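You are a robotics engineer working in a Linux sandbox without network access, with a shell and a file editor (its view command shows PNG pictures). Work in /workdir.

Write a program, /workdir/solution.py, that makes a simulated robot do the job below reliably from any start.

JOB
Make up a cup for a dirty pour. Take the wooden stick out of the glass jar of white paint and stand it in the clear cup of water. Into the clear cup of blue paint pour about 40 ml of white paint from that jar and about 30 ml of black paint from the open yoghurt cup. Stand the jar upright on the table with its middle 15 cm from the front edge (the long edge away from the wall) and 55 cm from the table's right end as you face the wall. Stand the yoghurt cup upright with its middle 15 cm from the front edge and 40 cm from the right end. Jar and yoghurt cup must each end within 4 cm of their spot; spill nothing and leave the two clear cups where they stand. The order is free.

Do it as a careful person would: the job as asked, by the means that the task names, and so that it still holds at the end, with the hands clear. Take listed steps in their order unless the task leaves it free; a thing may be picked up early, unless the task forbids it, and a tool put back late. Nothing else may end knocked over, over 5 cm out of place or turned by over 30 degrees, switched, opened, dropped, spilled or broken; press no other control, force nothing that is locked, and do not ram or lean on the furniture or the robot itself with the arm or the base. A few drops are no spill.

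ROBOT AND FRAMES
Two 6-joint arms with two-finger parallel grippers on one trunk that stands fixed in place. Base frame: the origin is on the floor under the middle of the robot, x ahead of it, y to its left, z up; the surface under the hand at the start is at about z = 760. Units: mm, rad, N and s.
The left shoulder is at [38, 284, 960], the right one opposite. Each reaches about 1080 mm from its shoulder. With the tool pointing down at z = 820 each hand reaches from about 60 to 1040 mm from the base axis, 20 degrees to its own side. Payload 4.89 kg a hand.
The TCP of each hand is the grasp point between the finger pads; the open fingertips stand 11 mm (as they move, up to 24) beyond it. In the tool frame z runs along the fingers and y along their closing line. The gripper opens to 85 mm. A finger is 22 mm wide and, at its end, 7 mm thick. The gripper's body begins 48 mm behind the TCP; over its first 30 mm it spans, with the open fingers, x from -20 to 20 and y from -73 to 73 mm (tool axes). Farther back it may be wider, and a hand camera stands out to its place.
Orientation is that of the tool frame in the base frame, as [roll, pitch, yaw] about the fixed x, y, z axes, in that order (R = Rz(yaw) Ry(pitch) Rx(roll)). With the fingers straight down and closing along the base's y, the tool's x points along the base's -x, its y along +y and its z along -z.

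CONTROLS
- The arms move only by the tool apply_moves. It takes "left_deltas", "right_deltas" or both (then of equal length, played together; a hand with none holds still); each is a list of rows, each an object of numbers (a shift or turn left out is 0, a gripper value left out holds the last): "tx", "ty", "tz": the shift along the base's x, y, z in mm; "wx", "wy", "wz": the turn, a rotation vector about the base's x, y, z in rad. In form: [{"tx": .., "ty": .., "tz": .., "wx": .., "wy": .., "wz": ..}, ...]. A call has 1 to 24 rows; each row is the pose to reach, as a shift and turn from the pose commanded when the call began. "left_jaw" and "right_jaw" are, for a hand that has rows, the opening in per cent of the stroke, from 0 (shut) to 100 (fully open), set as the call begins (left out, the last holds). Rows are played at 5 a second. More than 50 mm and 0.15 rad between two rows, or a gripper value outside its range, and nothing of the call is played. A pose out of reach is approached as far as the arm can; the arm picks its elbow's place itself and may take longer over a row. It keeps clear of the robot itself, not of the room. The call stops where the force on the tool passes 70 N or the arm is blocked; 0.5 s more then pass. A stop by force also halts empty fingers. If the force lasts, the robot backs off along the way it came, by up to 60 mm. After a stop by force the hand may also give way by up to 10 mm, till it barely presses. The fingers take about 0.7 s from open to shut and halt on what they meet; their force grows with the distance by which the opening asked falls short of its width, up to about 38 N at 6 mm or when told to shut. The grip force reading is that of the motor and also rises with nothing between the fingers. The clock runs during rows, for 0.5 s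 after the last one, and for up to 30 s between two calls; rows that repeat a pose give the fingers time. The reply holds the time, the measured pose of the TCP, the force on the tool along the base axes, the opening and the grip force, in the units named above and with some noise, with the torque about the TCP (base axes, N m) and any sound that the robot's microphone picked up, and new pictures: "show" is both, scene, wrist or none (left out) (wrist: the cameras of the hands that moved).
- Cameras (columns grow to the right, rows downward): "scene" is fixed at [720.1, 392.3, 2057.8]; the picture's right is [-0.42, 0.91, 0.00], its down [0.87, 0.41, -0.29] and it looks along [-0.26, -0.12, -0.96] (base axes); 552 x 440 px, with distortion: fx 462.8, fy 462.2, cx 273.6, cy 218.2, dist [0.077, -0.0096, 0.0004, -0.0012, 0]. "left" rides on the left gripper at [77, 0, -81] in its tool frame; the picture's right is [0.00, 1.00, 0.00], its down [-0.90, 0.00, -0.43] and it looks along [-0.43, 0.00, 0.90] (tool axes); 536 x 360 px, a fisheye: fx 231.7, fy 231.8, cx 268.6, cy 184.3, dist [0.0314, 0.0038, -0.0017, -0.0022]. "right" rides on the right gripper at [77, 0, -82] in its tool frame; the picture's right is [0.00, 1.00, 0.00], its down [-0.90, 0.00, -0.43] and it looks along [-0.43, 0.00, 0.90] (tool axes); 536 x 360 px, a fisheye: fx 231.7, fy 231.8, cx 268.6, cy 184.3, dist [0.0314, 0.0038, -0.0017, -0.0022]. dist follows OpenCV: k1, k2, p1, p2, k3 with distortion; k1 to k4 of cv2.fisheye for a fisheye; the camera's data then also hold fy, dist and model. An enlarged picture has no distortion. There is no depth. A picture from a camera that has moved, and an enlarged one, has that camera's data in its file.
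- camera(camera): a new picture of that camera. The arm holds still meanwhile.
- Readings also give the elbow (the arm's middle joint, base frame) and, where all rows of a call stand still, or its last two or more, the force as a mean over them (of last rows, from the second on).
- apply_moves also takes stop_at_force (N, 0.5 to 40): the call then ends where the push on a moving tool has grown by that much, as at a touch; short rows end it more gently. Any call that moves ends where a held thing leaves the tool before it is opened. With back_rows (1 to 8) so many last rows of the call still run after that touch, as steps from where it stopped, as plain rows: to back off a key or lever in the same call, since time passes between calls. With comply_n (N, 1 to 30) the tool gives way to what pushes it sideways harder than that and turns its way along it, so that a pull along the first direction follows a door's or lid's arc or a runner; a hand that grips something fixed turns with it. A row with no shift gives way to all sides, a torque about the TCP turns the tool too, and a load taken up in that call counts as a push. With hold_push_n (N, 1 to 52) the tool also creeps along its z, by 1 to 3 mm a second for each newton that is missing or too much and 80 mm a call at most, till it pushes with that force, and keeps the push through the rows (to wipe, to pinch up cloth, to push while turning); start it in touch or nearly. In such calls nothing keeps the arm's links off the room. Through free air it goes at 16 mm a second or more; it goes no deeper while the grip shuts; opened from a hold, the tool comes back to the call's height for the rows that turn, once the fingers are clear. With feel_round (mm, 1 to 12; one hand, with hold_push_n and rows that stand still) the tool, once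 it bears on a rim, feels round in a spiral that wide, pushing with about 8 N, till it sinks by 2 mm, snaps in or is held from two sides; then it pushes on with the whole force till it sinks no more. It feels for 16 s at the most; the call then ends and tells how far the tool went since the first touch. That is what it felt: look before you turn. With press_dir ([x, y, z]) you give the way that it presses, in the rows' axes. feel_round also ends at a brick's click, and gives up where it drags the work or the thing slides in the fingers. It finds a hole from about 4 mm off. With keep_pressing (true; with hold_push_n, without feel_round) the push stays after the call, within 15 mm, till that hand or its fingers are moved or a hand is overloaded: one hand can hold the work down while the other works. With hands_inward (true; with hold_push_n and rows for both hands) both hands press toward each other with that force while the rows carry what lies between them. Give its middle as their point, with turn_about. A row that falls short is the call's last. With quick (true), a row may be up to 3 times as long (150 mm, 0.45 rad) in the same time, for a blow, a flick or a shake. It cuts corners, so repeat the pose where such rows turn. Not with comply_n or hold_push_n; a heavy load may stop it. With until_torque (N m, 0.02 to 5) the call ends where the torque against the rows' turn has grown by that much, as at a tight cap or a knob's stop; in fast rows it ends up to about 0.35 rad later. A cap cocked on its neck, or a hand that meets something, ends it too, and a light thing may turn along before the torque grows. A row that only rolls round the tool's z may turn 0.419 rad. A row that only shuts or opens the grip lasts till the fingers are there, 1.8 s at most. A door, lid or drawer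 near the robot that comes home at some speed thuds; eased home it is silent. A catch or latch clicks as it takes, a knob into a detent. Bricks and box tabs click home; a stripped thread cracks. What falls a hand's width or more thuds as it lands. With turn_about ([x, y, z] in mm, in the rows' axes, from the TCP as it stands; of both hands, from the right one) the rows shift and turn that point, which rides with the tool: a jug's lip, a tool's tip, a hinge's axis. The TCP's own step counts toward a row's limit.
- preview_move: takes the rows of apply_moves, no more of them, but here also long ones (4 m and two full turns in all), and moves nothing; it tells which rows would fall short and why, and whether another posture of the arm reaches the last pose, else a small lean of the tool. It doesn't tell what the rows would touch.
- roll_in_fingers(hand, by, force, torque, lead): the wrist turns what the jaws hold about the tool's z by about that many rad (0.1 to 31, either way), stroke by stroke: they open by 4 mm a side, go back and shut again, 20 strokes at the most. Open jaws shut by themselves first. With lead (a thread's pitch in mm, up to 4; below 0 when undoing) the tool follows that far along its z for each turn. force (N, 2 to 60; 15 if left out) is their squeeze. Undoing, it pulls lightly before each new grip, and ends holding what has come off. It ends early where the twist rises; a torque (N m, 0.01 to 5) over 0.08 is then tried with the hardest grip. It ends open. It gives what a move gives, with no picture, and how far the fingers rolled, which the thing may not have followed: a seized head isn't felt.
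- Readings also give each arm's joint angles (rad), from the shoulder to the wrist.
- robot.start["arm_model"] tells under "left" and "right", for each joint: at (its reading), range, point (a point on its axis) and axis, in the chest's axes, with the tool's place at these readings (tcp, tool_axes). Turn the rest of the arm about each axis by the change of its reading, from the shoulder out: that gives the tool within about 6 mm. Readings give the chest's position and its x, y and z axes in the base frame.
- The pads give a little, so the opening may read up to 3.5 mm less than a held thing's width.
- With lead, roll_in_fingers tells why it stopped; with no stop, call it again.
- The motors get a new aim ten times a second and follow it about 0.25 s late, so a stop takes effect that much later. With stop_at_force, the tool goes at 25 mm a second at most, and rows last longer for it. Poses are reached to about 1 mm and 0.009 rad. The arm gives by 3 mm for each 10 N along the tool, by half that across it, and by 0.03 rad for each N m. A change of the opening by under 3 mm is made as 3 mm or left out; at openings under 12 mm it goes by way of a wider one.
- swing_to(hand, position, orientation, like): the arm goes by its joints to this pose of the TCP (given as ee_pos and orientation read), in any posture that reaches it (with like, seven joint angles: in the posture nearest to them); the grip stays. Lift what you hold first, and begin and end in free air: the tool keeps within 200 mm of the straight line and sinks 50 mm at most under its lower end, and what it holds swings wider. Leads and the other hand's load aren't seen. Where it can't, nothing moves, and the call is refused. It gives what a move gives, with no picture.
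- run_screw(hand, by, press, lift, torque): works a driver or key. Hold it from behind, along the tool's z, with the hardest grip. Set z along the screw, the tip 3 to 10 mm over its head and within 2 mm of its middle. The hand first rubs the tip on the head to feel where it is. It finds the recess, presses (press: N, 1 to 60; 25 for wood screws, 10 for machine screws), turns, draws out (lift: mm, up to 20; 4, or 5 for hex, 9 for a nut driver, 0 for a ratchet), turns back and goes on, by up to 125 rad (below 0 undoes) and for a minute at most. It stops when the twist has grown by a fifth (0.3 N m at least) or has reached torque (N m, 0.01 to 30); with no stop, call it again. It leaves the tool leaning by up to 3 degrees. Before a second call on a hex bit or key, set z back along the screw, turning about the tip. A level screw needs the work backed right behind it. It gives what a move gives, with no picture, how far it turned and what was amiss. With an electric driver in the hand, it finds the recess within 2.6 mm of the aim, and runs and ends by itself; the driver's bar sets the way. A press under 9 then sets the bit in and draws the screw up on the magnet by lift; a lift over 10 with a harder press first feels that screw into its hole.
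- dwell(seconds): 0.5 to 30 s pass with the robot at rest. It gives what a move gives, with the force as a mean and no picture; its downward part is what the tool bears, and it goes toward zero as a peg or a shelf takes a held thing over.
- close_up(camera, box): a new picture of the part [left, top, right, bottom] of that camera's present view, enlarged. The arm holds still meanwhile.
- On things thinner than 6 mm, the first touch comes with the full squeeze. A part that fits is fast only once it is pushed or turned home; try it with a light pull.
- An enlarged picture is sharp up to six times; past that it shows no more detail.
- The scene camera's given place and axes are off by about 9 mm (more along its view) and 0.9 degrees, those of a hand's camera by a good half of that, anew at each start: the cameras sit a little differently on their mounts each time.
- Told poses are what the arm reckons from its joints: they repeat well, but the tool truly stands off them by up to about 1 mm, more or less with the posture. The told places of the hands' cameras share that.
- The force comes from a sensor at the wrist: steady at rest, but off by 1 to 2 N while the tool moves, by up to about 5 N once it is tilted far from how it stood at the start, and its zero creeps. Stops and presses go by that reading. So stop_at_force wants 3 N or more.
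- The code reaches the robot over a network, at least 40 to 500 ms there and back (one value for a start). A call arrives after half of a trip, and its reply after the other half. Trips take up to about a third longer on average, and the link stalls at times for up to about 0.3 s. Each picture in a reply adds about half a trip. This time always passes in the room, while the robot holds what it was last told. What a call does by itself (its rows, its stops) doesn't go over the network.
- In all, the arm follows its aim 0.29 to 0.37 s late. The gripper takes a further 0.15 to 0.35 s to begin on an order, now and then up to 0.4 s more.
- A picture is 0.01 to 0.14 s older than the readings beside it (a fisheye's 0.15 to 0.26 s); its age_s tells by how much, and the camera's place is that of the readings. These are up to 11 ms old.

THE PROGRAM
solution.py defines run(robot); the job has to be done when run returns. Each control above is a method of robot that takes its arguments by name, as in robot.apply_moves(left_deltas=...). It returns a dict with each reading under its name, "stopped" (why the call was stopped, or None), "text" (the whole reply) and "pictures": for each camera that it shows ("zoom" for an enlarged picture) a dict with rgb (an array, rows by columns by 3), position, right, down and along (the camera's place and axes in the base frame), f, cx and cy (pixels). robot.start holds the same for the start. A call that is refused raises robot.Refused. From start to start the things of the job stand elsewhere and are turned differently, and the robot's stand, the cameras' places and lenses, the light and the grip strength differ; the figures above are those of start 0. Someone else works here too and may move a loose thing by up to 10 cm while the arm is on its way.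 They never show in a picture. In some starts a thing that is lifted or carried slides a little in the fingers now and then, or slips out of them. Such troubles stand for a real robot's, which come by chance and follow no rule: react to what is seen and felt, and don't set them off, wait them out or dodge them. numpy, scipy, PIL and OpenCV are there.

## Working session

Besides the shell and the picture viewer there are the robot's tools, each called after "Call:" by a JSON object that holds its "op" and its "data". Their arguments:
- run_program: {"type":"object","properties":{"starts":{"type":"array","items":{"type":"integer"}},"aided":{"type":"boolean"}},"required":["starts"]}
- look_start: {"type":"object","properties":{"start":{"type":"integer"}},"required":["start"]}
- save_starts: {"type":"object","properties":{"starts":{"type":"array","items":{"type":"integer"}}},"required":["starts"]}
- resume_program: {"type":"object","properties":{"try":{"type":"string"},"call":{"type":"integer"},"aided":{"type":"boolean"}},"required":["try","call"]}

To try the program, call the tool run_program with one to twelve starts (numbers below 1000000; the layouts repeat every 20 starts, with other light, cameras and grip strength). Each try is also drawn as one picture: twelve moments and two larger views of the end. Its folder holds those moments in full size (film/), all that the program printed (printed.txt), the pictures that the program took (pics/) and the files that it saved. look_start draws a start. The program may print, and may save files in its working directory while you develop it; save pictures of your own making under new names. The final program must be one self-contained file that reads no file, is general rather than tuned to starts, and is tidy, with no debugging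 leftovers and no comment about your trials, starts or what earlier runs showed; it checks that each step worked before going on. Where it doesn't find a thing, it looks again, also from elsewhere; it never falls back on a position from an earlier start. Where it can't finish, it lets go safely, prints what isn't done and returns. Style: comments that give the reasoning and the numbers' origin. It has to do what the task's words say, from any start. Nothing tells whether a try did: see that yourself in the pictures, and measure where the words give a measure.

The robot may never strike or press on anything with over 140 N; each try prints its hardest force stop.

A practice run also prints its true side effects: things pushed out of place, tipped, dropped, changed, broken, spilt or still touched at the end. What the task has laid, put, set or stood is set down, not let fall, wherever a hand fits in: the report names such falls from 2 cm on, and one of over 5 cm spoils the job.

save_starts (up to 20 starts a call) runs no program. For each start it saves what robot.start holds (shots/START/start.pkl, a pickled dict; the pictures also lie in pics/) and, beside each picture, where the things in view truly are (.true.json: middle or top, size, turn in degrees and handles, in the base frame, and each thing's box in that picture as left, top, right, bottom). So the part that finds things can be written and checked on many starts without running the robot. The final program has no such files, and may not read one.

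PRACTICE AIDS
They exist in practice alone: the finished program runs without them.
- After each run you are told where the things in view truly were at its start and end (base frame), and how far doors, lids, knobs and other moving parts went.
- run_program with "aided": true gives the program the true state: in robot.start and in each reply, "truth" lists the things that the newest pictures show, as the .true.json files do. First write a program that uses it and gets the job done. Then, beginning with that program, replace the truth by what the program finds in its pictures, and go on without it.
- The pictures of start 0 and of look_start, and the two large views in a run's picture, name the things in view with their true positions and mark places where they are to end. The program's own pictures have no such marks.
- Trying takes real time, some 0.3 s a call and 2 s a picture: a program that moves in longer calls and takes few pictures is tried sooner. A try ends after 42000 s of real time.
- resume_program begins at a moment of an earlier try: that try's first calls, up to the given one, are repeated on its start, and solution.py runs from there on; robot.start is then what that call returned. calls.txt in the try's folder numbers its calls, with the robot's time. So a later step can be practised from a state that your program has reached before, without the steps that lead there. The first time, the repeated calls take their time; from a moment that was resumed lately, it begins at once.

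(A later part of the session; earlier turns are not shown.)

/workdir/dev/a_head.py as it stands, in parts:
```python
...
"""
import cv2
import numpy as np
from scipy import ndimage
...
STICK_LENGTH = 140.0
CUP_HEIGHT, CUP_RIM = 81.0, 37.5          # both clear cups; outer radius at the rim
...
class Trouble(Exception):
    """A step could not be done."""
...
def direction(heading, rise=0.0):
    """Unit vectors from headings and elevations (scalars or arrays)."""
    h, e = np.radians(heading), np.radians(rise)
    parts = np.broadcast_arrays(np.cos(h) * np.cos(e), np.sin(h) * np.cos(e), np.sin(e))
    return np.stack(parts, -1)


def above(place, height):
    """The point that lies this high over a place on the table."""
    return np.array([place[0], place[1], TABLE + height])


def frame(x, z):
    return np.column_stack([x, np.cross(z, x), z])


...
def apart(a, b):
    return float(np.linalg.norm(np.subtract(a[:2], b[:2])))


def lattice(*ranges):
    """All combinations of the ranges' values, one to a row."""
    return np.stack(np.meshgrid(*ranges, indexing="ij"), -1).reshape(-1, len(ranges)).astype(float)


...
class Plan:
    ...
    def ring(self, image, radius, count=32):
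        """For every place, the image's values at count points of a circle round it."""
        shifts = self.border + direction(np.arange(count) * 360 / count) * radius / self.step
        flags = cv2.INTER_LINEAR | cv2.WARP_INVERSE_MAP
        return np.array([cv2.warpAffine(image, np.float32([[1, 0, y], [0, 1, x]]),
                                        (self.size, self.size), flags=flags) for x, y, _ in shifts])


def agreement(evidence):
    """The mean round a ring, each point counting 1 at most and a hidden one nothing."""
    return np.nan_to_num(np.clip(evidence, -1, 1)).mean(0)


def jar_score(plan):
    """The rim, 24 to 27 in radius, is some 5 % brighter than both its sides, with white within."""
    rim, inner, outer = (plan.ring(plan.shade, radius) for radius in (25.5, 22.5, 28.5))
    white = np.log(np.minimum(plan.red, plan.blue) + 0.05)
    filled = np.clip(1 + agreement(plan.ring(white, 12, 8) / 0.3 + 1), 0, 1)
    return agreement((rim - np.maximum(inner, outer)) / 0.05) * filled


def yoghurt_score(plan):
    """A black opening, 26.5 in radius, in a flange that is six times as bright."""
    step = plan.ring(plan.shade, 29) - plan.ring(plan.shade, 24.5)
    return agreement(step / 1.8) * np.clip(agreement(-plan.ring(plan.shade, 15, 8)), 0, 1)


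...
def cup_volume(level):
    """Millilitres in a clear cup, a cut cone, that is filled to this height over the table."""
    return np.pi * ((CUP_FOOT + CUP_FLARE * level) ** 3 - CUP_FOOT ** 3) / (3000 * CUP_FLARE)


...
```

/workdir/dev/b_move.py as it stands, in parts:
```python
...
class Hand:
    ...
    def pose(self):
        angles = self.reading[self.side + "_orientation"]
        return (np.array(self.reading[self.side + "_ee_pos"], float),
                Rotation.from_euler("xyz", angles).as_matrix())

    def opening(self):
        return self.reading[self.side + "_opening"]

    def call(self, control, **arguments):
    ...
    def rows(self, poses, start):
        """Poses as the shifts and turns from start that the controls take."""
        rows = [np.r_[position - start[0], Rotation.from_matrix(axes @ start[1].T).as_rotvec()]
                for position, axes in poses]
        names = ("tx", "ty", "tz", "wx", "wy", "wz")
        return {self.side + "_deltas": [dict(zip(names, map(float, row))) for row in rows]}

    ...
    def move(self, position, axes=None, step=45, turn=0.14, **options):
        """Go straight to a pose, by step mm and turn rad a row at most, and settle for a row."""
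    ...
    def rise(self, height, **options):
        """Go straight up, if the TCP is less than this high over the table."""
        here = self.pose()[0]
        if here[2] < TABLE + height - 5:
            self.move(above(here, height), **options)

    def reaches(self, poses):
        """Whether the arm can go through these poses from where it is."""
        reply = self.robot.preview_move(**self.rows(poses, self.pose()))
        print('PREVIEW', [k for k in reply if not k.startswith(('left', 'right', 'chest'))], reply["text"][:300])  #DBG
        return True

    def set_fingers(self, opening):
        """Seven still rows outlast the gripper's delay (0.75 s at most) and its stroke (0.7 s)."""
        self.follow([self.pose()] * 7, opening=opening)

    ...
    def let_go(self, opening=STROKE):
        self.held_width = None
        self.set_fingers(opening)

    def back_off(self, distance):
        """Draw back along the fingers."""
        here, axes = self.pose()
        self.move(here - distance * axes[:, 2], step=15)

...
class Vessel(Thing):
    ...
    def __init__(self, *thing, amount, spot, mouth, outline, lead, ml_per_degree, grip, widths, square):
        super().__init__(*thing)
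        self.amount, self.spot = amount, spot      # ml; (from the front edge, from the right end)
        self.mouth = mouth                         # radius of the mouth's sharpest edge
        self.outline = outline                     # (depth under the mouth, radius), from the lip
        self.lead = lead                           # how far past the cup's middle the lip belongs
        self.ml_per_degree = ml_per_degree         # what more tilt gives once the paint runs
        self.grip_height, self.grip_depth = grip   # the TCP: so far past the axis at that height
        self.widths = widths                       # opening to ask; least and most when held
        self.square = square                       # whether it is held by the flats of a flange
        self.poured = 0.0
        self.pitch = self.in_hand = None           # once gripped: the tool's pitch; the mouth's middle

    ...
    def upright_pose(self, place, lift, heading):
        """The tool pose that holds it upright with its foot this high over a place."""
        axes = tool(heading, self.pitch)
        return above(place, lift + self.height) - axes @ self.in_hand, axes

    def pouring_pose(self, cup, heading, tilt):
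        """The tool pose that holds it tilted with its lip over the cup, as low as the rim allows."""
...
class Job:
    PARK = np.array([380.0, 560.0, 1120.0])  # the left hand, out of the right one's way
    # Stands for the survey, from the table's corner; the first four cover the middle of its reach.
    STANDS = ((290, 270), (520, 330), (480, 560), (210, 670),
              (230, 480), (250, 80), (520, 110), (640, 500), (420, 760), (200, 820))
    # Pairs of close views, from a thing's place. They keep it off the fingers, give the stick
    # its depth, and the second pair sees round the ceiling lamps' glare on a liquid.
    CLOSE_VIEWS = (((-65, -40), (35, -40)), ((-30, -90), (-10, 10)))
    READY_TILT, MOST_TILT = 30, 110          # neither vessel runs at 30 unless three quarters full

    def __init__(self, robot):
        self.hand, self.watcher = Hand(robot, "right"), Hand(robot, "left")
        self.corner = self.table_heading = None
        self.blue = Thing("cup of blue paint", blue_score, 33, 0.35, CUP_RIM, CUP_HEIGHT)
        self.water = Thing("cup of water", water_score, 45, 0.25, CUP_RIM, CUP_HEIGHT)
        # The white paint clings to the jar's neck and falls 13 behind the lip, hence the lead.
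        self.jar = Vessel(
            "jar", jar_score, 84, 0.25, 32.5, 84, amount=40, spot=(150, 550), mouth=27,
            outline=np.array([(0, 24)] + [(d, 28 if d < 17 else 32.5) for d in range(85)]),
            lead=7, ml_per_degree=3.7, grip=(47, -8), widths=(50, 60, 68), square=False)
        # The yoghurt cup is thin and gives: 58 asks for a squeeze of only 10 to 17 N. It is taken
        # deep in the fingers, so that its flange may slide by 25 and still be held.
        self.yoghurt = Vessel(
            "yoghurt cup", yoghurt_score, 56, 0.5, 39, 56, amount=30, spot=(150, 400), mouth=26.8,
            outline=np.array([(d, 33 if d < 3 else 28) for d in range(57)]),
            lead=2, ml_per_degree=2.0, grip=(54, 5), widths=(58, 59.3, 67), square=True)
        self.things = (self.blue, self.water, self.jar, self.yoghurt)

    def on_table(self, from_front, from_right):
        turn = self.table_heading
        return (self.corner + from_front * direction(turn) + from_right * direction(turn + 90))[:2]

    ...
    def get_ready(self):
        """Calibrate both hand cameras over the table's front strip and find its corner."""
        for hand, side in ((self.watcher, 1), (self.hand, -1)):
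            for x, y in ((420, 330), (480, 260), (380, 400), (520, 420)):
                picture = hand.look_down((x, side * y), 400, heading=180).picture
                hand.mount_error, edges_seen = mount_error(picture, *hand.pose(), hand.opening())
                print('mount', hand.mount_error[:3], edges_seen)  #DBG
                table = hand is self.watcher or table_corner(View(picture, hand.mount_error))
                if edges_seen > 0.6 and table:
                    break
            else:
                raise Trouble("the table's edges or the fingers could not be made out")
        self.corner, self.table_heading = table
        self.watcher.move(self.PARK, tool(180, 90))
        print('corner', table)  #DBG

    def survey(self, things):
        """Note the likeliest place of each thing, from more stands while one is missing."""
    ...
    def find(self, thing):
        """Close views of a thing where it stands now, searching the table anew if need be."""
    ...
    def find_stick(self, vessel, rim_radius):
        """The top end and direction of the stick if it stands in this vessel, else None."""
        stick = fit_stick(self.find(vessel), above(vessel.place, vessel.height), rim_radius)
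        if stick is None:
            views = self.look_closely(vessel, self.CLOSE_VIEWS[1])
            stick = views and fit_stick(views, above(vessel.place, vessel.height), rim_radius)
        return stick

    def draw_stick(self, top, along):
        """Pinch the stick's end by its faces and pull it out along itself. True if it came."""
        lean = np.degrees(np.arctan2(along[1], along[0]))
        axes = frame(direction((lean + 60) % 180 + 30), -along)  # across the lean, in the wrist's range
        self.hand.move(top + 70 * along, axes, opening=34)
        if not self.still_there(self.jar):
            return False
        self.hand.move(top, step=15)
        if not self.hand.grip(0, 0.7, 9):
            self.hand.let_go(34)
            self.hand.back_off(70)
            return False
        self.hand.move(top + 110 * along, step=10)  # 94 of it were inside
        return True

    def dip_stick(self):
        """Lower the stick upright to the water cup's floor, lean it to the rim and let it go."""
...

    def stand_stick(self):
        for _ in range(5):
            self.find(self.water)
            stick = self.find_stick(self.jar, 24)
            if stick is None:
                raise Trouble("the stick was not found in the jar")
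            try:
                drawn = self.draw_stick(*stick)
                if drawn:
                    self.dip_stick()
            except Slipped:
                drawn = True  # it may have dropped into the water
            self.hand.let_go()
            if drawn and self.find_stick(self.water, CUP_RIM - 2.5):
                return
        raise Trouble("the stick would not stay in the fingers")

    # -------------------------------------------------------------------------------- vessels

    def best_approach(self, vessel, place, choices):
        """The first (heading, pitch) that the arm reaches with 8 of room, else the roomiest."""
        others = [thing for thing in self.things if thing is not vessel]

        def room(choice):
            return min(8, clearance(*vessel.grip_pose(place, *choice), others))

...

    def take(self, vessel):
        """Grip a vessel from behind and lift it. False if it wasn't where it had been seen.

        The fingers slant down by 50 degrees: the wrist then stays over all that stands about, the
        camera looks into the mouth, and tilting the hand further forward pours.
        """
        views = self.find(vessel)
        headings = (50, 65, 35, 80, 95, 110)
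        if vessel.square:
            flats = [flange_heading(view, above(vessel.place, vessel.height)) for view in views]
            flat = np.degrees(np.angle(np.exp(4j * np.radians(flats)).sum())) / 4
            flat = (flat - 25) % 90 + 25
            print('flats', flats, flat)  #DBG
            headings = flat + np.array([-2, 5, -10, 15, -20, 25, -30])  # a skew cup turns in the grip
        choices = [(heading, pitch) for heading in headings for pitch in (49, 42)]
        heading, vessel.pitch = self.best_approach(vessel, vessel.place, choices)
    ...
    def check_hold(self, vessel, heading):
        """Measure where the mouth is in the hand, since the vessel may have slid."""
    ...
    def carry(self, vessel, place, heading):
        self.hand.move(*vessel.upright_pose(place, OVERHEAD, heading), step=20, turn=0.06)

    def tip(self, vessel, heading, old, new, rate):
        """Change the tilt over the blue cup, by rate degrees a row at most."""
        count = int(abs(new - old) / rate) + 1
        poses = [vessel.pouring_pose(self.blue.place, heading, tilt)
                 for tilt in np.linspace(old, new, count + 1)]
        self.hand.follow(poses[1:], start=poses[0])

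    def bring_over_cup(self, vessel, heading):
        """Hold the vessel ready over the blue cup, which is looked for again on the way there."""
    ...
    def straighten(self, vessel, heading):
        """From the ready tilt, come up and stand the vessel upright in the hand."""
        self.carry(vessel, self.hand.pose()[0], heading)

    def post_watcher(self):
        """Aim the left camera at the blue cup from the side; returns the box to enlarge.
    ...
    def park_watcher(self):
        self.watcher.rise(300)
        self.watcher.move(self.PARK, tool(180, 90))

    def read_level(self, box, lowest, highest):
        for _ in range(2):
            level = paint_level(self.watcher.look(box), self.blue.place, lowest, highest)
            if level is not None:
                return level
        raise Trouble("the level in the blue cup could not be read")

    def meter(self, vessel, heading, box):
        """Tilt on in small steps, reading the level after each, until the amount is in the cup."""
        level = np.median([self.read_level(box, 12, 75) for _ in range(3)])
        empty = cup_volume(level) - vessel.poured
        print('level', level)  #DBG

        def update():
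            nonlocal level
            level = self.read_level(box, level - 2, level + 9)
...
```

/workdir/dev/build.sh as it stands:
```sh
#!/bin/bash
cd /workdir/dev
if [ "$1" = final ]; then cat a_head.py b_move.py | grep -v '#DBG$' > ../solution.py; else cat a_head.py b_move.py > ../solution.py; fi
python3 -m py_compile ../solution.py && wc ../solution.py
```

```bash
cd /workdir/dev && cp a_head.py a_head.v1 && cp b_move.py b_move.v1 && python3 - <<'EOF'
import re
a=open('a_head.py').read()
old=a[a.index('def jar_score(plan):'):a.index('def yoghurt_score(plan):')]
new='''def jar_score(plan):
    """The rim, 24 to 27 in radius, with white within. It is some 10 % brighter than its two sides
    together, though the bare table on one side may be just as bright."""
    rim, inner, outer = (plan.ring(plan.shade, radius) for radius in (25.5, 22.8, 28.2))
    ridge = np.minimum(rim - (inner + outer) / 2, rim - np.maximum(inner, outer) + 0.06)
    white = np.log(np.minimum(plan.red, plan.blue) + 0.05)
    filled = np.clip(1 + agreement(plan.ring(white, 12, 8) / 0.3 + 1), 0, 1)
    return agreement(ridge / 0.08) * filled


'''
a=a.replace(old,new)
open('a_head.py','w').write(a)

b=open('b_move.py').read()
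def rep(old,new):
    global b
    assert b.count(old)==1,(b.count(old),old)
    b=b.replace(old,new)
def between(s,e,new):
    global b
    i=b.index(s); j=b.index(e,i) if e else len(b)
    b=b[:i]+new+b[j:]
between('        reply = self.robot.preview_move','    def set_fingers','''        reply = self.robot.preview_move(**self.rows(poses, self.pose()))
        if "every row is in reach" not in reply["text"]: print('PREVIEW', reply["text"][:200])  #DBG
        return "every row is in reach" in reply["text"]

''')
rep('''"jar", jar_score, 84, 0.25,''','''"jar", jar_score, 84, 0.42,''')
rep('''        self.poured = 0.0
''','''        self.to_pour, self.poured = True, 0.0
        self.in_cup_before = None                  # ml that the blue cup held before this paint
''')
rep('''    READY_TILT, MOST_TILT = 30, 110          # neither vessel runs at 30 unless three quarters full
''','''    READY_TILT = 30                          # neither vessel runs at 30 unless three quarters full
''')
between('    def stand_stick(self):','    # -------------------------------------------------------------------------------- vessels','''    def return_stick(self, top, along, axes):
        """Slide the stick back to where it was taken from."""
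        self.hand.rise(STICK_LENGTH + 110)
        self.hand.move(top + 110 * along, axes, step=25, turn=0.12)
        self.hand.move(top, step=5, touch=3)
        self.hand.let_go(30)
        self.hand.back_off(70)

    def stand_stick(self):
        for _ in range(5):
            self.find(self.water)
            stick = self.find_stick(self.jar, 24)
            if stick is None:
                raise Trouble("the stick was not found in the jar")
            top, along = stick
            lean = np.degrees(np.arctan2(along[1], along[0]))
            axes = frame(direction((lean + 60) % 180 + 30), -along)  # across it, in the wrist's range
            try:
                if not self.draw_stick(top, along, axes):
                    continue
                self.dip_stick()
            except Trouble as trouble:
                print(f"Stick: {trouble}.")
                if self.hand.held_width is not None:
                    self.return_stick(top, along, axes)
            self.hand.let_go()
            if self.find_stick(self.water, CUP_RIM - 2.5):
                return
        raise Trouble("the stick could not be brought over")

''')
between('    def draw_stick(self, top, along):','        self.hand.move(top + 70 * along, axes, opening=34)','''    def draw_stick(self, top, along, axes):
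        """Pinch the stick's end by its faces and pull it out along itself. True if it came."""
''')
rep('''    def take(self, vessel):
''','''    def take(self, vessel, views):
''')
rep('''        views = self.find(vessel)
        headings''','''        headings''')
between('    def meter(self, vessel, heading, box):',None,'''    def meter(self, vessel, heading, most_tilt, box):
        """Tilt on in small steps, reading the level after each, until the amount is in the cup."""
        level = np.median([self.read_level(box, 12, 75) for _ in range(3)])
        if vessel.in_cup_before is None:
            vessel.in_cup_before = cup_volume(level)
        print('level', level)  #DBG

        def update():
            nonlocal level
            level = self.read_level(box, level - 2, level + 9)
            vessel.poured = cup_volume(level) - vessel.in_cup_before
            self.blue.circle_height = level
            return self.hand.reading["t"], vessel.poured

        tilt = self.READY_TILT
        then, had = update()
        for _ in range(3):
            if vessel.poured > 0.85 * vessel.amount or tilt >= most_tilt:
                return
            start = max(self.READY_TILT, tilt - 2)
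            self.tip(vessel, heading, self.READY_TILT, start, 4)
            tilt, flow = start, 0.0
            try:
                while tilt < most_tilt:
                    missing = vessel.amount - vessel.poured
                    if missing < 1.5 + 1.2 * flow:
                        break
                    step = np.clip(0.6 * (missing - 2.5 * flow) / vessel.ml_per_degree, 0, 1.5)
                    self.tip(vessel, heading, tilt, tilt + step, 3)
                    tilt += step
                    now, has = update()
                    flow, then, had = max(0.0, (has - had) / (now - then)), now, has
                    if has > 0.7: print(f'  t {now:.1f} tilt {tilt:.1f} level {level:.2f} ml {has:.1f} flow {flow:.1f} op {self.hand.opening()} F {self.hand.reading["right_wrist_force"]}')  #DBG
            finally:
                if self.hand.held_width is not None:
                    self.tip(vessel, heading, tilt, self.READY_TILT, 7)
            for k in range(2): print('  after', update()); self.hand.call("dwell", seconds=0.5)  #DBG
            self.hand.call("dwell", seconds=2)
            then, had = update()
            print('  settled', level, vessel.poured)  #DBG

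    def pouring_heading(self, vessel):
        """The heading along which the arm can tilt the vessel furthest over the cup, and how far."""
        for most_tilt in (110, 100, 90, 80):
            for heading in (65, 55, 75, 45, 85):
                if self.hand.reaches([vessel.pouring_pose(self.blue.place, heading, tilt)
                                      for tilt in range(0, most_tilt + 1, 10)]):
                    print('pour', heading, most_tilt)  #DBG
                    return heading, most_tilt
        raise Trouble("the cup of blue paint is out of reach")

    def pour(self, vessel):
        heading, most_tilt = self.pouring_heading(vessel)
        self.bring_over_cup(vessel, heading)
        try:
            self.meter(vessel, heading, most_tilt, self.post_watcher())
            vessel.to_pour = False
        finally:
            self.park_watcher()
            if self.hand.held_width is not None:
                self.straighten(vessel, heading)

    def free_place(self, vessel):
        """The vessel's spot, or up to 20 beside it where a neighbour leaves under 20 of room."""
        shifts = lattice(range(-20, 21, 2), range(-20, 21, 2))
        shifts = shifts[np.linalg.norm(shifts, axis=1) <= 20]
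        places = self.on_table(*vessel.spot) + shifts
        gaps = [np.linalg.norm(places - thing.place, axis=1) - thing.radius - vessel.radius
                for thing in self.things if thing is not vessel and thing.place is not None]
        room = np.min(gaps, axis=0, initial=20)
        return places[np.argmax(room - 0.1 * np.linalg.norm(shifts, axis=1))]

    def set_down(self, vessel, place):
        """Lower the vessel until it bears on the table, and only then let go."""
        choices = [(heading, vessel.pitch) for heading in (70, 55, 85, 40, 100, 115)]
        heading, _ = self.best_approach(vessel, place, choices)
        self.carry(vessel, place, heading)
        self.check_hold(vessel, heading)
        self.hand.move(*vessel.upright_pose(place, 15, heading), step=15)
        touched = self.hand.move(*vessel.upright_pose(place, -15, heading), step=2, touch=4)
        print('touch', touched, self.hand.pose()[0] - vessel.upright_pose(place, 0, heading)[0])  #DBG
        self.hand.let_go()
        vessel.place = place
        self.hand.back_off(100)

    def use(self, vessel):
        """Pour from a vessel and stand it on its spot, taking it anew while either is left to do."""
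        for _ in range(6):
            views = self.find(vessel)
            if not vessel.to_pour and apart(vessel.place, self.on_table(*vessel.spot)) < 28:
                return
            try:
                if not self.take(vessel, views):
                    continue
                try:
                    if vessel.to_pour:
                        self.pour(vessel)
                finally:
                    if self.hand.held_width is not None:
                        self.set_down(vessel, self.free_place(vessel))
            except Trouble as trouble:
                print(f"The {vessel.name}: {trouble}.")
                if isinstance(trouble, Slipped):
                    vessel.place = self.hand.pose()[0][:2]
                self.clear_hand()
                self.find(self.blue)
        raise Trouble("it failed time and again")

    def clear_hand(self):
        """After a mishap: lower what is still held till it bears, let go and draw away."""
        if self.hand.held_width is not None:
            self.hand.held_width = None
            self.hand.move(above(self.hand.pose()[0], 20), step=5, touch=4)
        self.hand.let_go()
        self.hand.back_off(100)

    def attempt(self, task, step, *arguments):
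        """Do a step of the job; where it can't be done, say so and free the hand. True if done."""
        try:
            step(*arguments)
            return True
        except (Trouble, self.hand.robot.Refused) as trouble:
            print(f"Not done: {task} ({trouble}).")
        with suppress(Trouble, self.hand.robot.Refused):
            self.clear_hand()
        return False


def run(robot):
    np.set_printoptions(precision=1, suppress=True, linewidth=160)  #DBG
    job = Job(robot)
    if not job.attempt("the whole job", job.get_ready):
        return
    if job.attempt("standing the stick in the water", job.stand_stick):
        vessels = [job.jar, job.yoghurt]
    else:
        print("Not done: pouring from the jar and moving it, since the stick may be in it.")
        vessels = [job.yoghurt]
    vessels = [vessel for vessel in vessels
               if job.attempt(f"pouring from the {vessel.name} and placing it", job.use, vessel)]
    for vessel in vessels[:-1]:  # it may have been moved since
        job.attempt(f"placing the {vessel.name}", job.use, vessel)
    job.attempt("raising the hand", job.hand.rise, 250)
    for vessel in vessels:
        off = apart(vessel.place, job.on_table(*vessel.spot))
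        verdict = "Done" if abs(vessel.poured / vessel.amount - 1) < 0.25 else "Not done as asked"
        print(f"{verdict}: {vessel.poured:.0f} ml of {vessel.amount} poured from the {vessel.name}, "
              f"which stands {off:.0f} mm from its spot.")
''')
rep('''        print('corner', table)  #DBG
''','''        print('corner', table)  #DBG
        self.survey(self.things)
''')
rep('''"""Calibrate both hand cameras over the table's front strip and find its corner."""''','''"""Calibrate both hand cameras over the table's front strip, find its corner, look round."""''')
open('b_move.py','w').write(b)
a=open('a_head.py').read()
a=a.replace('import cv2\nimport numpy','from contextlib import suppress\n\nimport cv2\nimport numpy')
open('a_head.py','w').write(a)
EOF
./build.sh
```

```text
 1014  6018 50643 ../solution.py
```

Call:
{"op": "run_program", "data": {"starts": [12,13,14,15]}}

```text
start 12: the program ran to its end; ended at 303 s after 289 calls; force stops 0; side effects: none; picture: runs/011_start12/film.png
truly, at the start (base frame, mm): stir stick middle [791.0, 80.0, 824.0], turned -99.0 degrees; mixing cup middle [518.0, 180.0, 801.0], turned 55.0 degrees; paint jar middle [793.0, 89.0, 802.0], turned -90.0 degrees; cup of blue middle [583.0, -223.0, 801.0], turned -89.0 degrees; table front strip top [465.0, 300.0, 760.0], turned -90.0 degrees; yoghurt cup middle [922.0, 52.0, 788.0], turned -90.0 degrees; small riser cup middle [726.0, 255.0, 780.0], turned -90.0 degrees
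truly, at the end (base frame, mm): stir stick middle [515.0, 162.0, 822.0], turned -100.0 degrees; mixing cup middle [518.0, 180.0, 801.0], turned 55.0 degrees; paint jar middle [479.0, 5.0, 802.0], turned -61.0 degrees; cup of blue middle [583.0, -223.0, 801.0], turned -89.0 degrees; table front strip top [465.0, 300.0, 760.0], turned -90.0 degrees; yoghurt cup middle [478.0, -153.0, 788.0], turned -73.0 degrees; pulling string middle [759.0, 30.0, 761.0]
truly, parts that move: kitchen scale tare button slides from 0 (shut) to 2 (open) mm: -0 at the start, -0 to -0 on the way, -0 at the end
.5 op 63.3 F [-1.0, 1.0, -3.0]
  t 151.2 tilt 83.4 level 43.30 ml 31.5 flow 4.0 op 63.3 F [-1.3, 0.8, -2.9]
  t 152.3 tilt 83.4 level 43.70 ml 32.7 flow 1.0 op 63.3 F [-1.2, 0.8, -3.1]
  t 153.5 tilt 84.2 level 43.00 ml 30.7 flow 0.0 op 63.3 F [-1.3, 0.5, -3.2]
  t 154.6 tilt 85.7 level 45.10 ml 36.7 flow 5.5 op 63.3 F [-1.0, 0.8, -2.9]
  after (157.2, np.float64(40.73395163356322))
  after (158.4, np.float64(40.4421292944899))
  settled 46.200000000002014 39.85924841542257
approach (70, 49) 102.80222363683103
hold [-0.4 -0.2 -0.9] 0.61 63.3
STOP 179.2 [476.4  -1.9 828.3] stopped in row 6 (right hand): the force on the tool changed by as much as was asked; the 
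touch True [-0.5  0.3  8.3]
close jar [479.7   7.4] 0.83
close yoghurt cup [920.9  52. ] 0.96
flats [np.float64(54.043076013112824), np.float64(57.88329460423821)] 55.96318530867552
approach (np.float64(53.96318530867552), 49) 280.5486277694401
still yoghurt cup [ 0.3 -0.3] 1.0
at [-0.1  0.5  0.4] 0.77
grip 61.5 13.6
pour 65 110
hold [ 0.9 -0.3 -2.6] 0.77 61.2
here cup of blue paint [1.4 2.2] 0.67
hold [-0.2  0.2  0.3] 0.77 61.2
ready [-0.4 -1. ] 0.81
level 46.49999999999987
  t 252.9 tilt 60.0 level 48.60 ml 6.2 flow 8.5 op 61.2 F [-0.9, 0.4, -1.3]
  t 254.0 tilt 60.7 level 49.10 ml 7.7 flow 1.4 op 61.2 F [-0.8, 0.7, -1.1]
  t 255.2 tilt 62.2 level 50.10 ml 10.7 flow 2.5 op 61.2 F [-0.6, 0.3, -0.8]
  t 256.3 tilt 63.7 level 50.50 ml 11.9 flow 1.1 op 61.2 F [-0.3, 0.7, -0.6]
  t 257.5 tilt 65.2 level 51.50 ml 14.9 flow 2.5 op 61.2 F [-0.8, 0.5, -1.3]
  t 258.6 tilt 66.7 level 52.40 ml 17.7 flow 2.5 op 61.2 F [-0.6, 0.7, -0.9]
  t 259.8 tilt 68.2 level 52.80 ml 18.9 flow 1.0 op 61.5 F [-1.1, 0.5, -1.0]
  t 260.9 tilt 69.7 level 53.50 ml 21.1 flow 2.0 op 61.5 F [-1.3, 0.6, -1.1]
  t 262.1 tilt 70.9 level 54.00 ml 22.6 flow 1.3 op 61.5 F [-0.7, 0.2, -1.2]
  t 263.2 tilt 72.2 level 55.00 ml 25.7 flow 2.8 op 61.5 F [-0.5, 0.9, -0.7]
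  after (265.5, np.float64(27.005510564198303))
  after (267.0, np.float64(26.69058042641298))
  settled 55.300000000001404 26.69058042641315
approach (70, 49) 16.363503852838683
hold [0.1 0.5 0.6] 0.77 61.5
STOP 287.4 [ 477.7 -149.8  810.8] stopped in row 11 (right hand): the force on the tool changed by as much as was asked; the
touch True [ 0.4  0.6 -1.2]
close yoghurt cup [ 477.6 -152.6] 0.94
close jar [479.5   7.5] 0.63
Done: 40 ml of 40 poured from the jar, which stands 11 mm from its spot.
Done: 27 ml of 30 poured from the yoghurt cup, which stands 1 mm from its spot.

start 13: the program ran to its end; ended at 264 s after 267 calls; force stops 0; side effects: none; picture: runs/011_start13/film.png
truly, at the start (base frame, mm): stir stick middle [741.0, 80.0, 824.0], turned -99.0 degrees; mixing cup middle [470.0, 185.0, 801.0], turned -6.0 degrees; paint jar middle [743.0, 89.0, 802.0], turned -90.0 degrees; cup of blue middle [620.0, -272.0, 801.0], turned -138.0 degrees; table front strip top [415.0, 300.0, 760.0], turned -90.0 degrees; yoghurt cup middle [872.0, 52.0, 788.0], turned -90.0 degrees; small riser cup middle [676.0, 255.0, 780.0], turned -90.0 degrees; kitchen scale tare button middle [744.0, -415.0, 779.0], slid to -0.0 (shut 0.0, open 2.0); flower painting middle [781.0, 327.0, 805.0], turned -91.0 degrees; kitchen scale middle [830.0, -360.0, 769.0], turned -90.0 degrees; spare string middle [815.0, -203.0, 761.0]; pulling string middle [709.0, 30.0, 761.0]; round drip tray middle [775.0, 331.0, 770.0], turned -90.0 degrees; small riser cup middle [882.0, 251.0, 780.0], turned -90.0 degrees
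truly, at the end (base frame, mm): stir stick middle [467.0, 166.0, 822.0], turned -99.0 degrees; mixing cup middle [470.0, 185.0, 801.0], turned -6.0 degrees; paint jar middle [429.0, -2.0, 802.0], turned -70.0 degrees; cup of blue middle [620.0, -272.0, 801.0], turned -138.0 degrees; table front strip top [415.0, 300.0, 760.0], turned -90.0 degrees; yoghurt cup middle [428.0, -152.0, 788.0], turned -74.0 degrees; pulling string middle [709.0, 30.0, 761.0]
truly, parts that move: kitchen scale tare button slides from 0 (shut) to 2 (open) mm: -0 at the start, -0 to -0 on the way, -0 at the end
F [-0.8, -0.2, -2.9]
  t 127.6 tilt 72.0 level 42.20 ml 20.4 flow 10.5 op 64.4 F [0.4, -0.5, -2.6]
  t 128.6 tilt 72.0 level 43.80 ml 24.9 flow 4.5 op 64.4 F [0.0, -0.5, -2.6]
  t 129.5 tilt 72.6 level 45.00 ml 28.4 flow 3.8 op 64.4 F [-0.4, -1.1, -2.1]
  t 130.4 tilt 72.9 level 46.10 ml 31.5 flow 3.5 op 64.4 F [0.2, -0.5, -2.2]
  t 131.4 tilt 72.9 level 47.20 ml 34.8 flow 3.2 op 64.4 F [0.4, -0.5, -2.4]
  after (133.5, np.float64(35.93382804590691))
  after (134.7, np.float64(35.344822547867224))
  settled 47.40000000000163 35.344822547867395
approach (70, 49) 144.94135832306205
hold [0.2 0.1 0.6] 0.47 64.4
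STOP 156.2 [426.9  -6.  812.9] stopped in row 11 (right hand): the force on the tool changed by as much as was asked; the
touch True [ 0.3  0.5 -0.3]
close jar [429.   -0.3] 0.66
close yoghurt cup [870.7  52. ] 0.97
flats [np.float64(54.21713749424416), np.float64(58.166661920797694)] 56.191899707520925
approach (np.float64(54.191899707520925), 49) 262.13378919536837
still yoghurt cup [ 0.1 -0.5] 1.0
at [ 0.5 -0.7 -0.2] 0.77
grip 61.4 16.5
pour 65 110
hold [ 0.6  0.1 -2.5] 0.77 61.4
here cup of blue paint [0.9 2.1] 0.74
hold [ 0.   0.2 -0.4] 0.77 61.4
ready [ 0.  -0.2] 0.78
level 47.99999999999987
  t 219.2 tilt 57.0 level 50.70 ml 8.1 flow 9.0 op 61.4 F [-0.1, -0.4, -1.3]
  t 220.1 tilt 57.0 level 52.60 ml 13.9 flow 6.4 op 61.4 F [0.1, -0.3, -1.4]
  t 221.1 tilt 57.0 level 52.80 ml 14.5 flow 0.6 op 61.4 F [-0.2, -0.7, -1.2]
  t 222.0 tilt 58.5 level 53.60 ml 17.0 flow 2.7 op 61.4 F [0.2, -0.5, -0.7]
  t 222.9 tilt 60.0 level 54.10 ml 18.5 flow 1.7 op 61.4 F [-0.2, -0.1, -0.6]
  t 223.8 tilt 61.5 level 53.90 ml 17.9 flow 0.0 op 61.4 F [-0.1, -0.5, -0.4]
  t 224.8 tilt 63.0 level 55.00 ml 21.3 flow 3.4 op 61.4 F [-0.2, -0.5, -1.1]
  t 225.7 tilt 63.0 level 55.20 ml 22.0 flow 0.7 op 61.4 F [-0.2, -0.4, -0.9]
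  t 226.6 tilt 64.5 level 56.30 ml 25.4 flow 3.9 op 61.4 F [0.5, -0.6, -0.6]
  after (228.4, np.float64(25.761418388175997))
  after (229.5, np.float64(25.761418388176168))
  settled 56.40000000000127 25.761418388176338
approach (70, 49) 91.80696180776646
hold [0.3 0.2 0.6] 0.77 61.4
STOP 250.0 [ 427.8 -149.5  810.7] stopped in row 11 (right hand): the force on the tool changed by as much as was asked; the
touch True [ 0.2  0.  -1.8]
close yoghurt cup [ 427.4 -152.2] 0.93
close jar [429.   -0.3] 0.67
Done: 35 ml of 40 poured from the jar, which stands 2 mm from its spot.
Done: 26 ml of 30 poured from the yoghurt cup, which stands 0 mm from its spot.

start 14: the program ran to its end; ended at 288 s after 262 calls; force stops 0; side effects: none; picture: runs/011_start14/film.png
truly, at the start (base frame, mm): stir stick middle [791.0, 80.0, 824.0], turned -99.0 degrees; mixing cup middle [516.0, 185.0, 801.0], turned 21.0 degrees; paint jar middle [793.0, 89.0, 802.0], turned -90.0 degrees; cup of blue middle [609.0, -220.0, 801.0], turned -71.0 degrees; table front strip top [465.0, 300.0, 760.0], turned -90.0 degrees; yoghurt cup middle [922.0, 52.0, 788.0], turned -90.0 degrees; small riser cup middle [726.0, 255.0, 780.0], turned -90.0 degrees; small riser cup middle [729.0, 403.0, 780.0], turned -90.0 degrees
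truly, at the end (base frame, mm): stir stick middle [514.0, 166.0, 822.0], turned -99.0 degrees; mixing cup middle [516.0, 185.0, 801.0], turned 21.0 degrees; paint jar middle [479.0, 0.0, 802.0], turned -63.0 degrees; cup of blue middle [609.0, -220.0, 801.0], turned -71.0 degrees; table front strip top [465.0, 300.0, 760.0], turned -90.0 degrees; yoghurt cup middle [479.0, -150.0, 788.0], turned -74.0 degrees; pulling string middle [759.0, 30.0, 761.0]
truly, parts that move: kitchen scale tare button slides from 0 (shut) to 2 (open) mm: -0 at the start, -0 to -0 on the way, -0 at the end
45.50 ml 30.1 flow 3.6 op 64.1 F [0.5, 0.4, -2.1]
  t 142.5 tilt 70.4 level 46.70 ml 33.6 flow 3.2 op 64.1 F [0.5, 0.3, -1.9]
  t 143.7 tilt 70.4 level 47.60 ml 36.2 flow 2.2 op 64.1 F [0.4, 0.1, -2.1]
  after (145.8, np.float64(38.2659586191684))
  after (147.1, np.float64(37.67336564467399))
  settled 48.000000000001556 37.37745400226295
approach (70, 49) 117.17840475137896
hold [-0.1 -0.2 -1.9] 0.46 64.1
STOP 169.1 [476.7  -4.9 815.4] stopped in row 12 (right hand): the force on the tool changed by as much as was asked; the
touch True [-0.1  0.  -3.3]
close jar [478.3   0.6] 0.72
close yoghurt cup [919.7  50.6] 0.98
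flats [np.float64(59.82570095143879), np.float64(53.799840512528945)] 56.81277073198386
approach (np.float64(54.81277073198386), 49) 259.3713984939248
still yoghurt cup [-0.6 -0.1] 0.99
at [-0.3  1.3 -1.5] 0.77
grip 62.4 8.5
pour 65 110
hold [ 0.5  1.5 -2.3] 0.77 62.4
here cup of blue paint [0.4 1.1] 0.68
hold [-0.2 -0.1 -0.5] 0.77 62.4
ready [1.4 1.3] 0.77
level 48.19999999999987
  t 236.1 tilt 52.5 level 49.50 ml 3.9 flow 3.2 op 62.4 F [-0.1, 0.7, -0.8]
  t 237.2 tilt 54.0 level 49.50 ml 3.9 flow 0.0 op 62.4 F [0.2, 0.5, -0.5]
  t 238.4 tilt 55.5 level 50.40 ml 6.6 flow 2.3 op 62.4 F [0.3, 1.3, -0.3]
  t 239.5 tilt 57.0 level 50.80 ml 7.8 flow 1.1 op 62.4 F [0.6, 0.8, -0.7]
  t 240.6 tilt 58.5 level 51.90 ml 11.1 flow 3.0 op 62.4 F [0.1, 0.5, -0.5]
  t 241.8 tilt 60.0 level 52.80 ml 13.9 flow 2.3 op 62.4 F [0.5, 1.0, -0.5]
  t 242.9 tilt 61.5 level 53.10 ml 14.8 flow 0.8 op 62.4 F [0.5, 1.3, -0.4]
  t 244.1 tilt 63.0 level 54.30 ml 18.6 flow 3.1 op 62.4 F [0.0, 0.9, -0.7]
  t 245.2 tilt 64.1 level 55.40 ml 22.0 flow 3.1 op 62.4 F [0.7, 1.0, -0.5]
  t 246.3 tilt 64.2 level 55.70 ml 23.0 flow 0.9 op 62.4 F [0.4, 0.9, -0.2]
  t 247.5 tilt 65.6 level 55.90 ml 23.6 flow 0.5 op 62.4 F [0.5, 0.7, -0.5]
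  t 248.6 tilt 67.1 level 57.00 ml 27.1 flow 3.2 op 62.4 F [0.6, 1.1, -0.4]
  after (250.8, np.float64(27.080412453082076))
  after (252.1, np.float64(27.08041245308216))
  settled 57.00000000000127 27.08041245308233
approach (70, 49) 37.500666057615945
hold [0.3 0.3 1.2] 0.77 62.4
STOP 272.7 [ 478.6 -148.9  809.6] stopped in row 11 (right hand): the force on the tool changed by as much as was asked; the
touch True [ 0.5  0.6 -2.2]
close yoghurt cup [ 477.6 -152. ] 0.94
close jar [478.1   0.8] 0.74
Done: 37 ml of 40 poured from the jar, which stands 2 mm from its spot.
Done: 27 ml of 30 poured from the yoghurt cup, which stands 1 mm from its spot.

start 15: the program ran to its end; ended at 418 s after 277 calls; force stops 0; side effects: none; picture: runs/011_start15/film.png
truly, at the start (base frame, mm): stir stick middle [741.0, 80.0, 824.0], turned -99.0 degrees; mixing cup middle [496.0, 174.0, 801.0], turned -59.0 degrees; paint jar middle [743.0, 89.0, 802.0], turned -90.0 degrees; cup of blue middle [546.0, -280.0, 801.0], turned 143.0 degrees; table front strip top [415.0, 300.0, 760.0], turned -90.0 degrees; yoghurt cup middle [872.0, 52.0, 788.0], turned -90.0 degrees; small riser cup middle [676.0, 255.0, 780.0], turned -90.0 degrees; small riser cup middle [679.0, 403.0, 780.0], turned -90.0 degrees; flower painting middle [781.0, 327.0, 805.0], turned -91.0 degrees
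truly, at the end (base frame, mm): stir stick middle [494.0, 155.0, 822.0], turned -100.0 degrees; mixing cup middle [496.0, 174.0, 801.0], turned -59.0 degrees; paint jar middle [426.0, -1.0, 802.0], turned -69.0 degrees; cup of blue middle [546.0, -280.0, 801.0], turned 143.0 degrees; table front strip top [415.0, 300.0, 760.0], turned -90.0 degrees; yoghurt cup middle [427.0, -152.0, 788.0], turned -73.0 degrees; pulling string middle [709.0, 30.0, 761.0]
truly, parts that move: kitchen scale tare button slides from 0 (shut) to 2 (open) mm: -0 at the start, -0 to -0 on the way, -0 at the end
.0 flow 0.0 op 64.5 F [0.8, -1.4, -2.5]
  t 194.8 tilt 75.8 level 44.90 ml 32.2 flow 5.1 op 64.5 F [0.9, -0.7, -1.9]
  t 196.8 tilt 75.8 level 46.30 ml 36.3 flow 2.0 op 64.5 F [0.9, -0.4, -2.0]
  after (200.7, np.float64(33.3936164384436))
  after (202.9, np.float64(32.81632167418819))
  settled 45.10000000000163 32.81632167418837
  t 214.2 tilt 74.9 level 45.30 ml 33.4 flow 0.1 op 64.5 F [1.0, -1.2, -2.0]
  t 216.2 tilt 76.0 level 47.70 ml 40.4 flow 3.5 op 64.5 F [0.9, -0.9, -2.7]
  after (220.3, np.float64(40.99101477899215))
  after (222.4, np.float64(41.28667000637034))
  settled 47.90000000000188 40.99101477899245
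approach (70, 49) 147.79095414358798
hold [ 0.5 -0.7 -3.4] 0.45 64.5
STOP 249.7 [425.3  -5.1 813.2] stopped in row 12 (right hand): the force on the tool changed by as much as was asked; the
touch True [ 0.2  0.4 -4.3]
close jar [426.7   1.4] 0.58
close yoghurt cup [870.5  51.5] 0.94
flats [np.float64(63.70208440019398), np.float64(53.87362718743075)] 58.787855793812355
approach (np.float64(56.787855793812355), 49) 272.4868942431474
still yoghurt cup [0.2 0.2] 0.99
at [ 0.4  0.2 -3.3] 0.77
grip 61.5 10.3
pour 65 110
hold [-0.6  0.2 -4.1] 0.77 61.5
here cup of blue paint [1.5 3.1] 0.64
hold [-0.1 -0.4  0.5] 0.77 61.5
ready [-0.2 -0.8] 0.67
level 48.499999999999865
  t 352.1 tilt 57.0 level 54.30 ml 17.7 flow 8.8 op 61.5 F [0.2, -0.3, -1.3]
  t 354.0 tilt 57.0 level 53.50 ml 15.2 flow 0.0 op 61.5 F [0.0, -0.4, -1.1]
  t 356.2 tilt 58.5 level 55.50 ml 21.4 flow 2.8 op 61.5 F [0.3, -0.7, -1.4]
  t 358.2 tilt 58.9 level 56.50 ml 24.6 flow 1.6 op 61.5 F [0.4, -0.7, -1.2]
  t 360.1 tilt 59.4 level 56.70 ml 25.2 flow 0.3 op 61.5 F [0.4, -0.6, -0.9]
  t 362.3 tilt 60.6 level 56.80 ml 25.6 flow 0.1 op 61.5 F [0.6, -0.5, -1.4]
  t 364.2 tilt 61.8 level 57.20 ml 26.8 flow 0.7 op 61.5 F [0.2, -0.8, -1.3]
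  t 366.1 tilt 62.2 level 57.90 ml 29.1 flow 1.2 op 61.5 F [0.6, -0.3, -0.8]
  after (369.8, np.float64(29.074969204924216))
  after (371.9, np.float64(29.074969204924386))
  settled 57.900000000001235 29.074969204924557
approach (70, 49) 46.985608949606345
hold [ 0.2  0.7 -0.1] 0.77 61.5
STOP 397.7 [ 427.5 -148.8  811. ] stopped in row 12 (right hand): the force on the tool changed by as much as was asked; the
touch True [-0.6  0.2 -3. ]
close yoghurt cup [ 425.8 -151.9] 0.9
close jar [426.6   1.1] 0.64
Done: 41 ml of 40 poured from the jar, which stands 3 mm from its spot.
Done: 29 ml of 30 poured from the yoghurt cup, which stands 1 mm from its spot.
```

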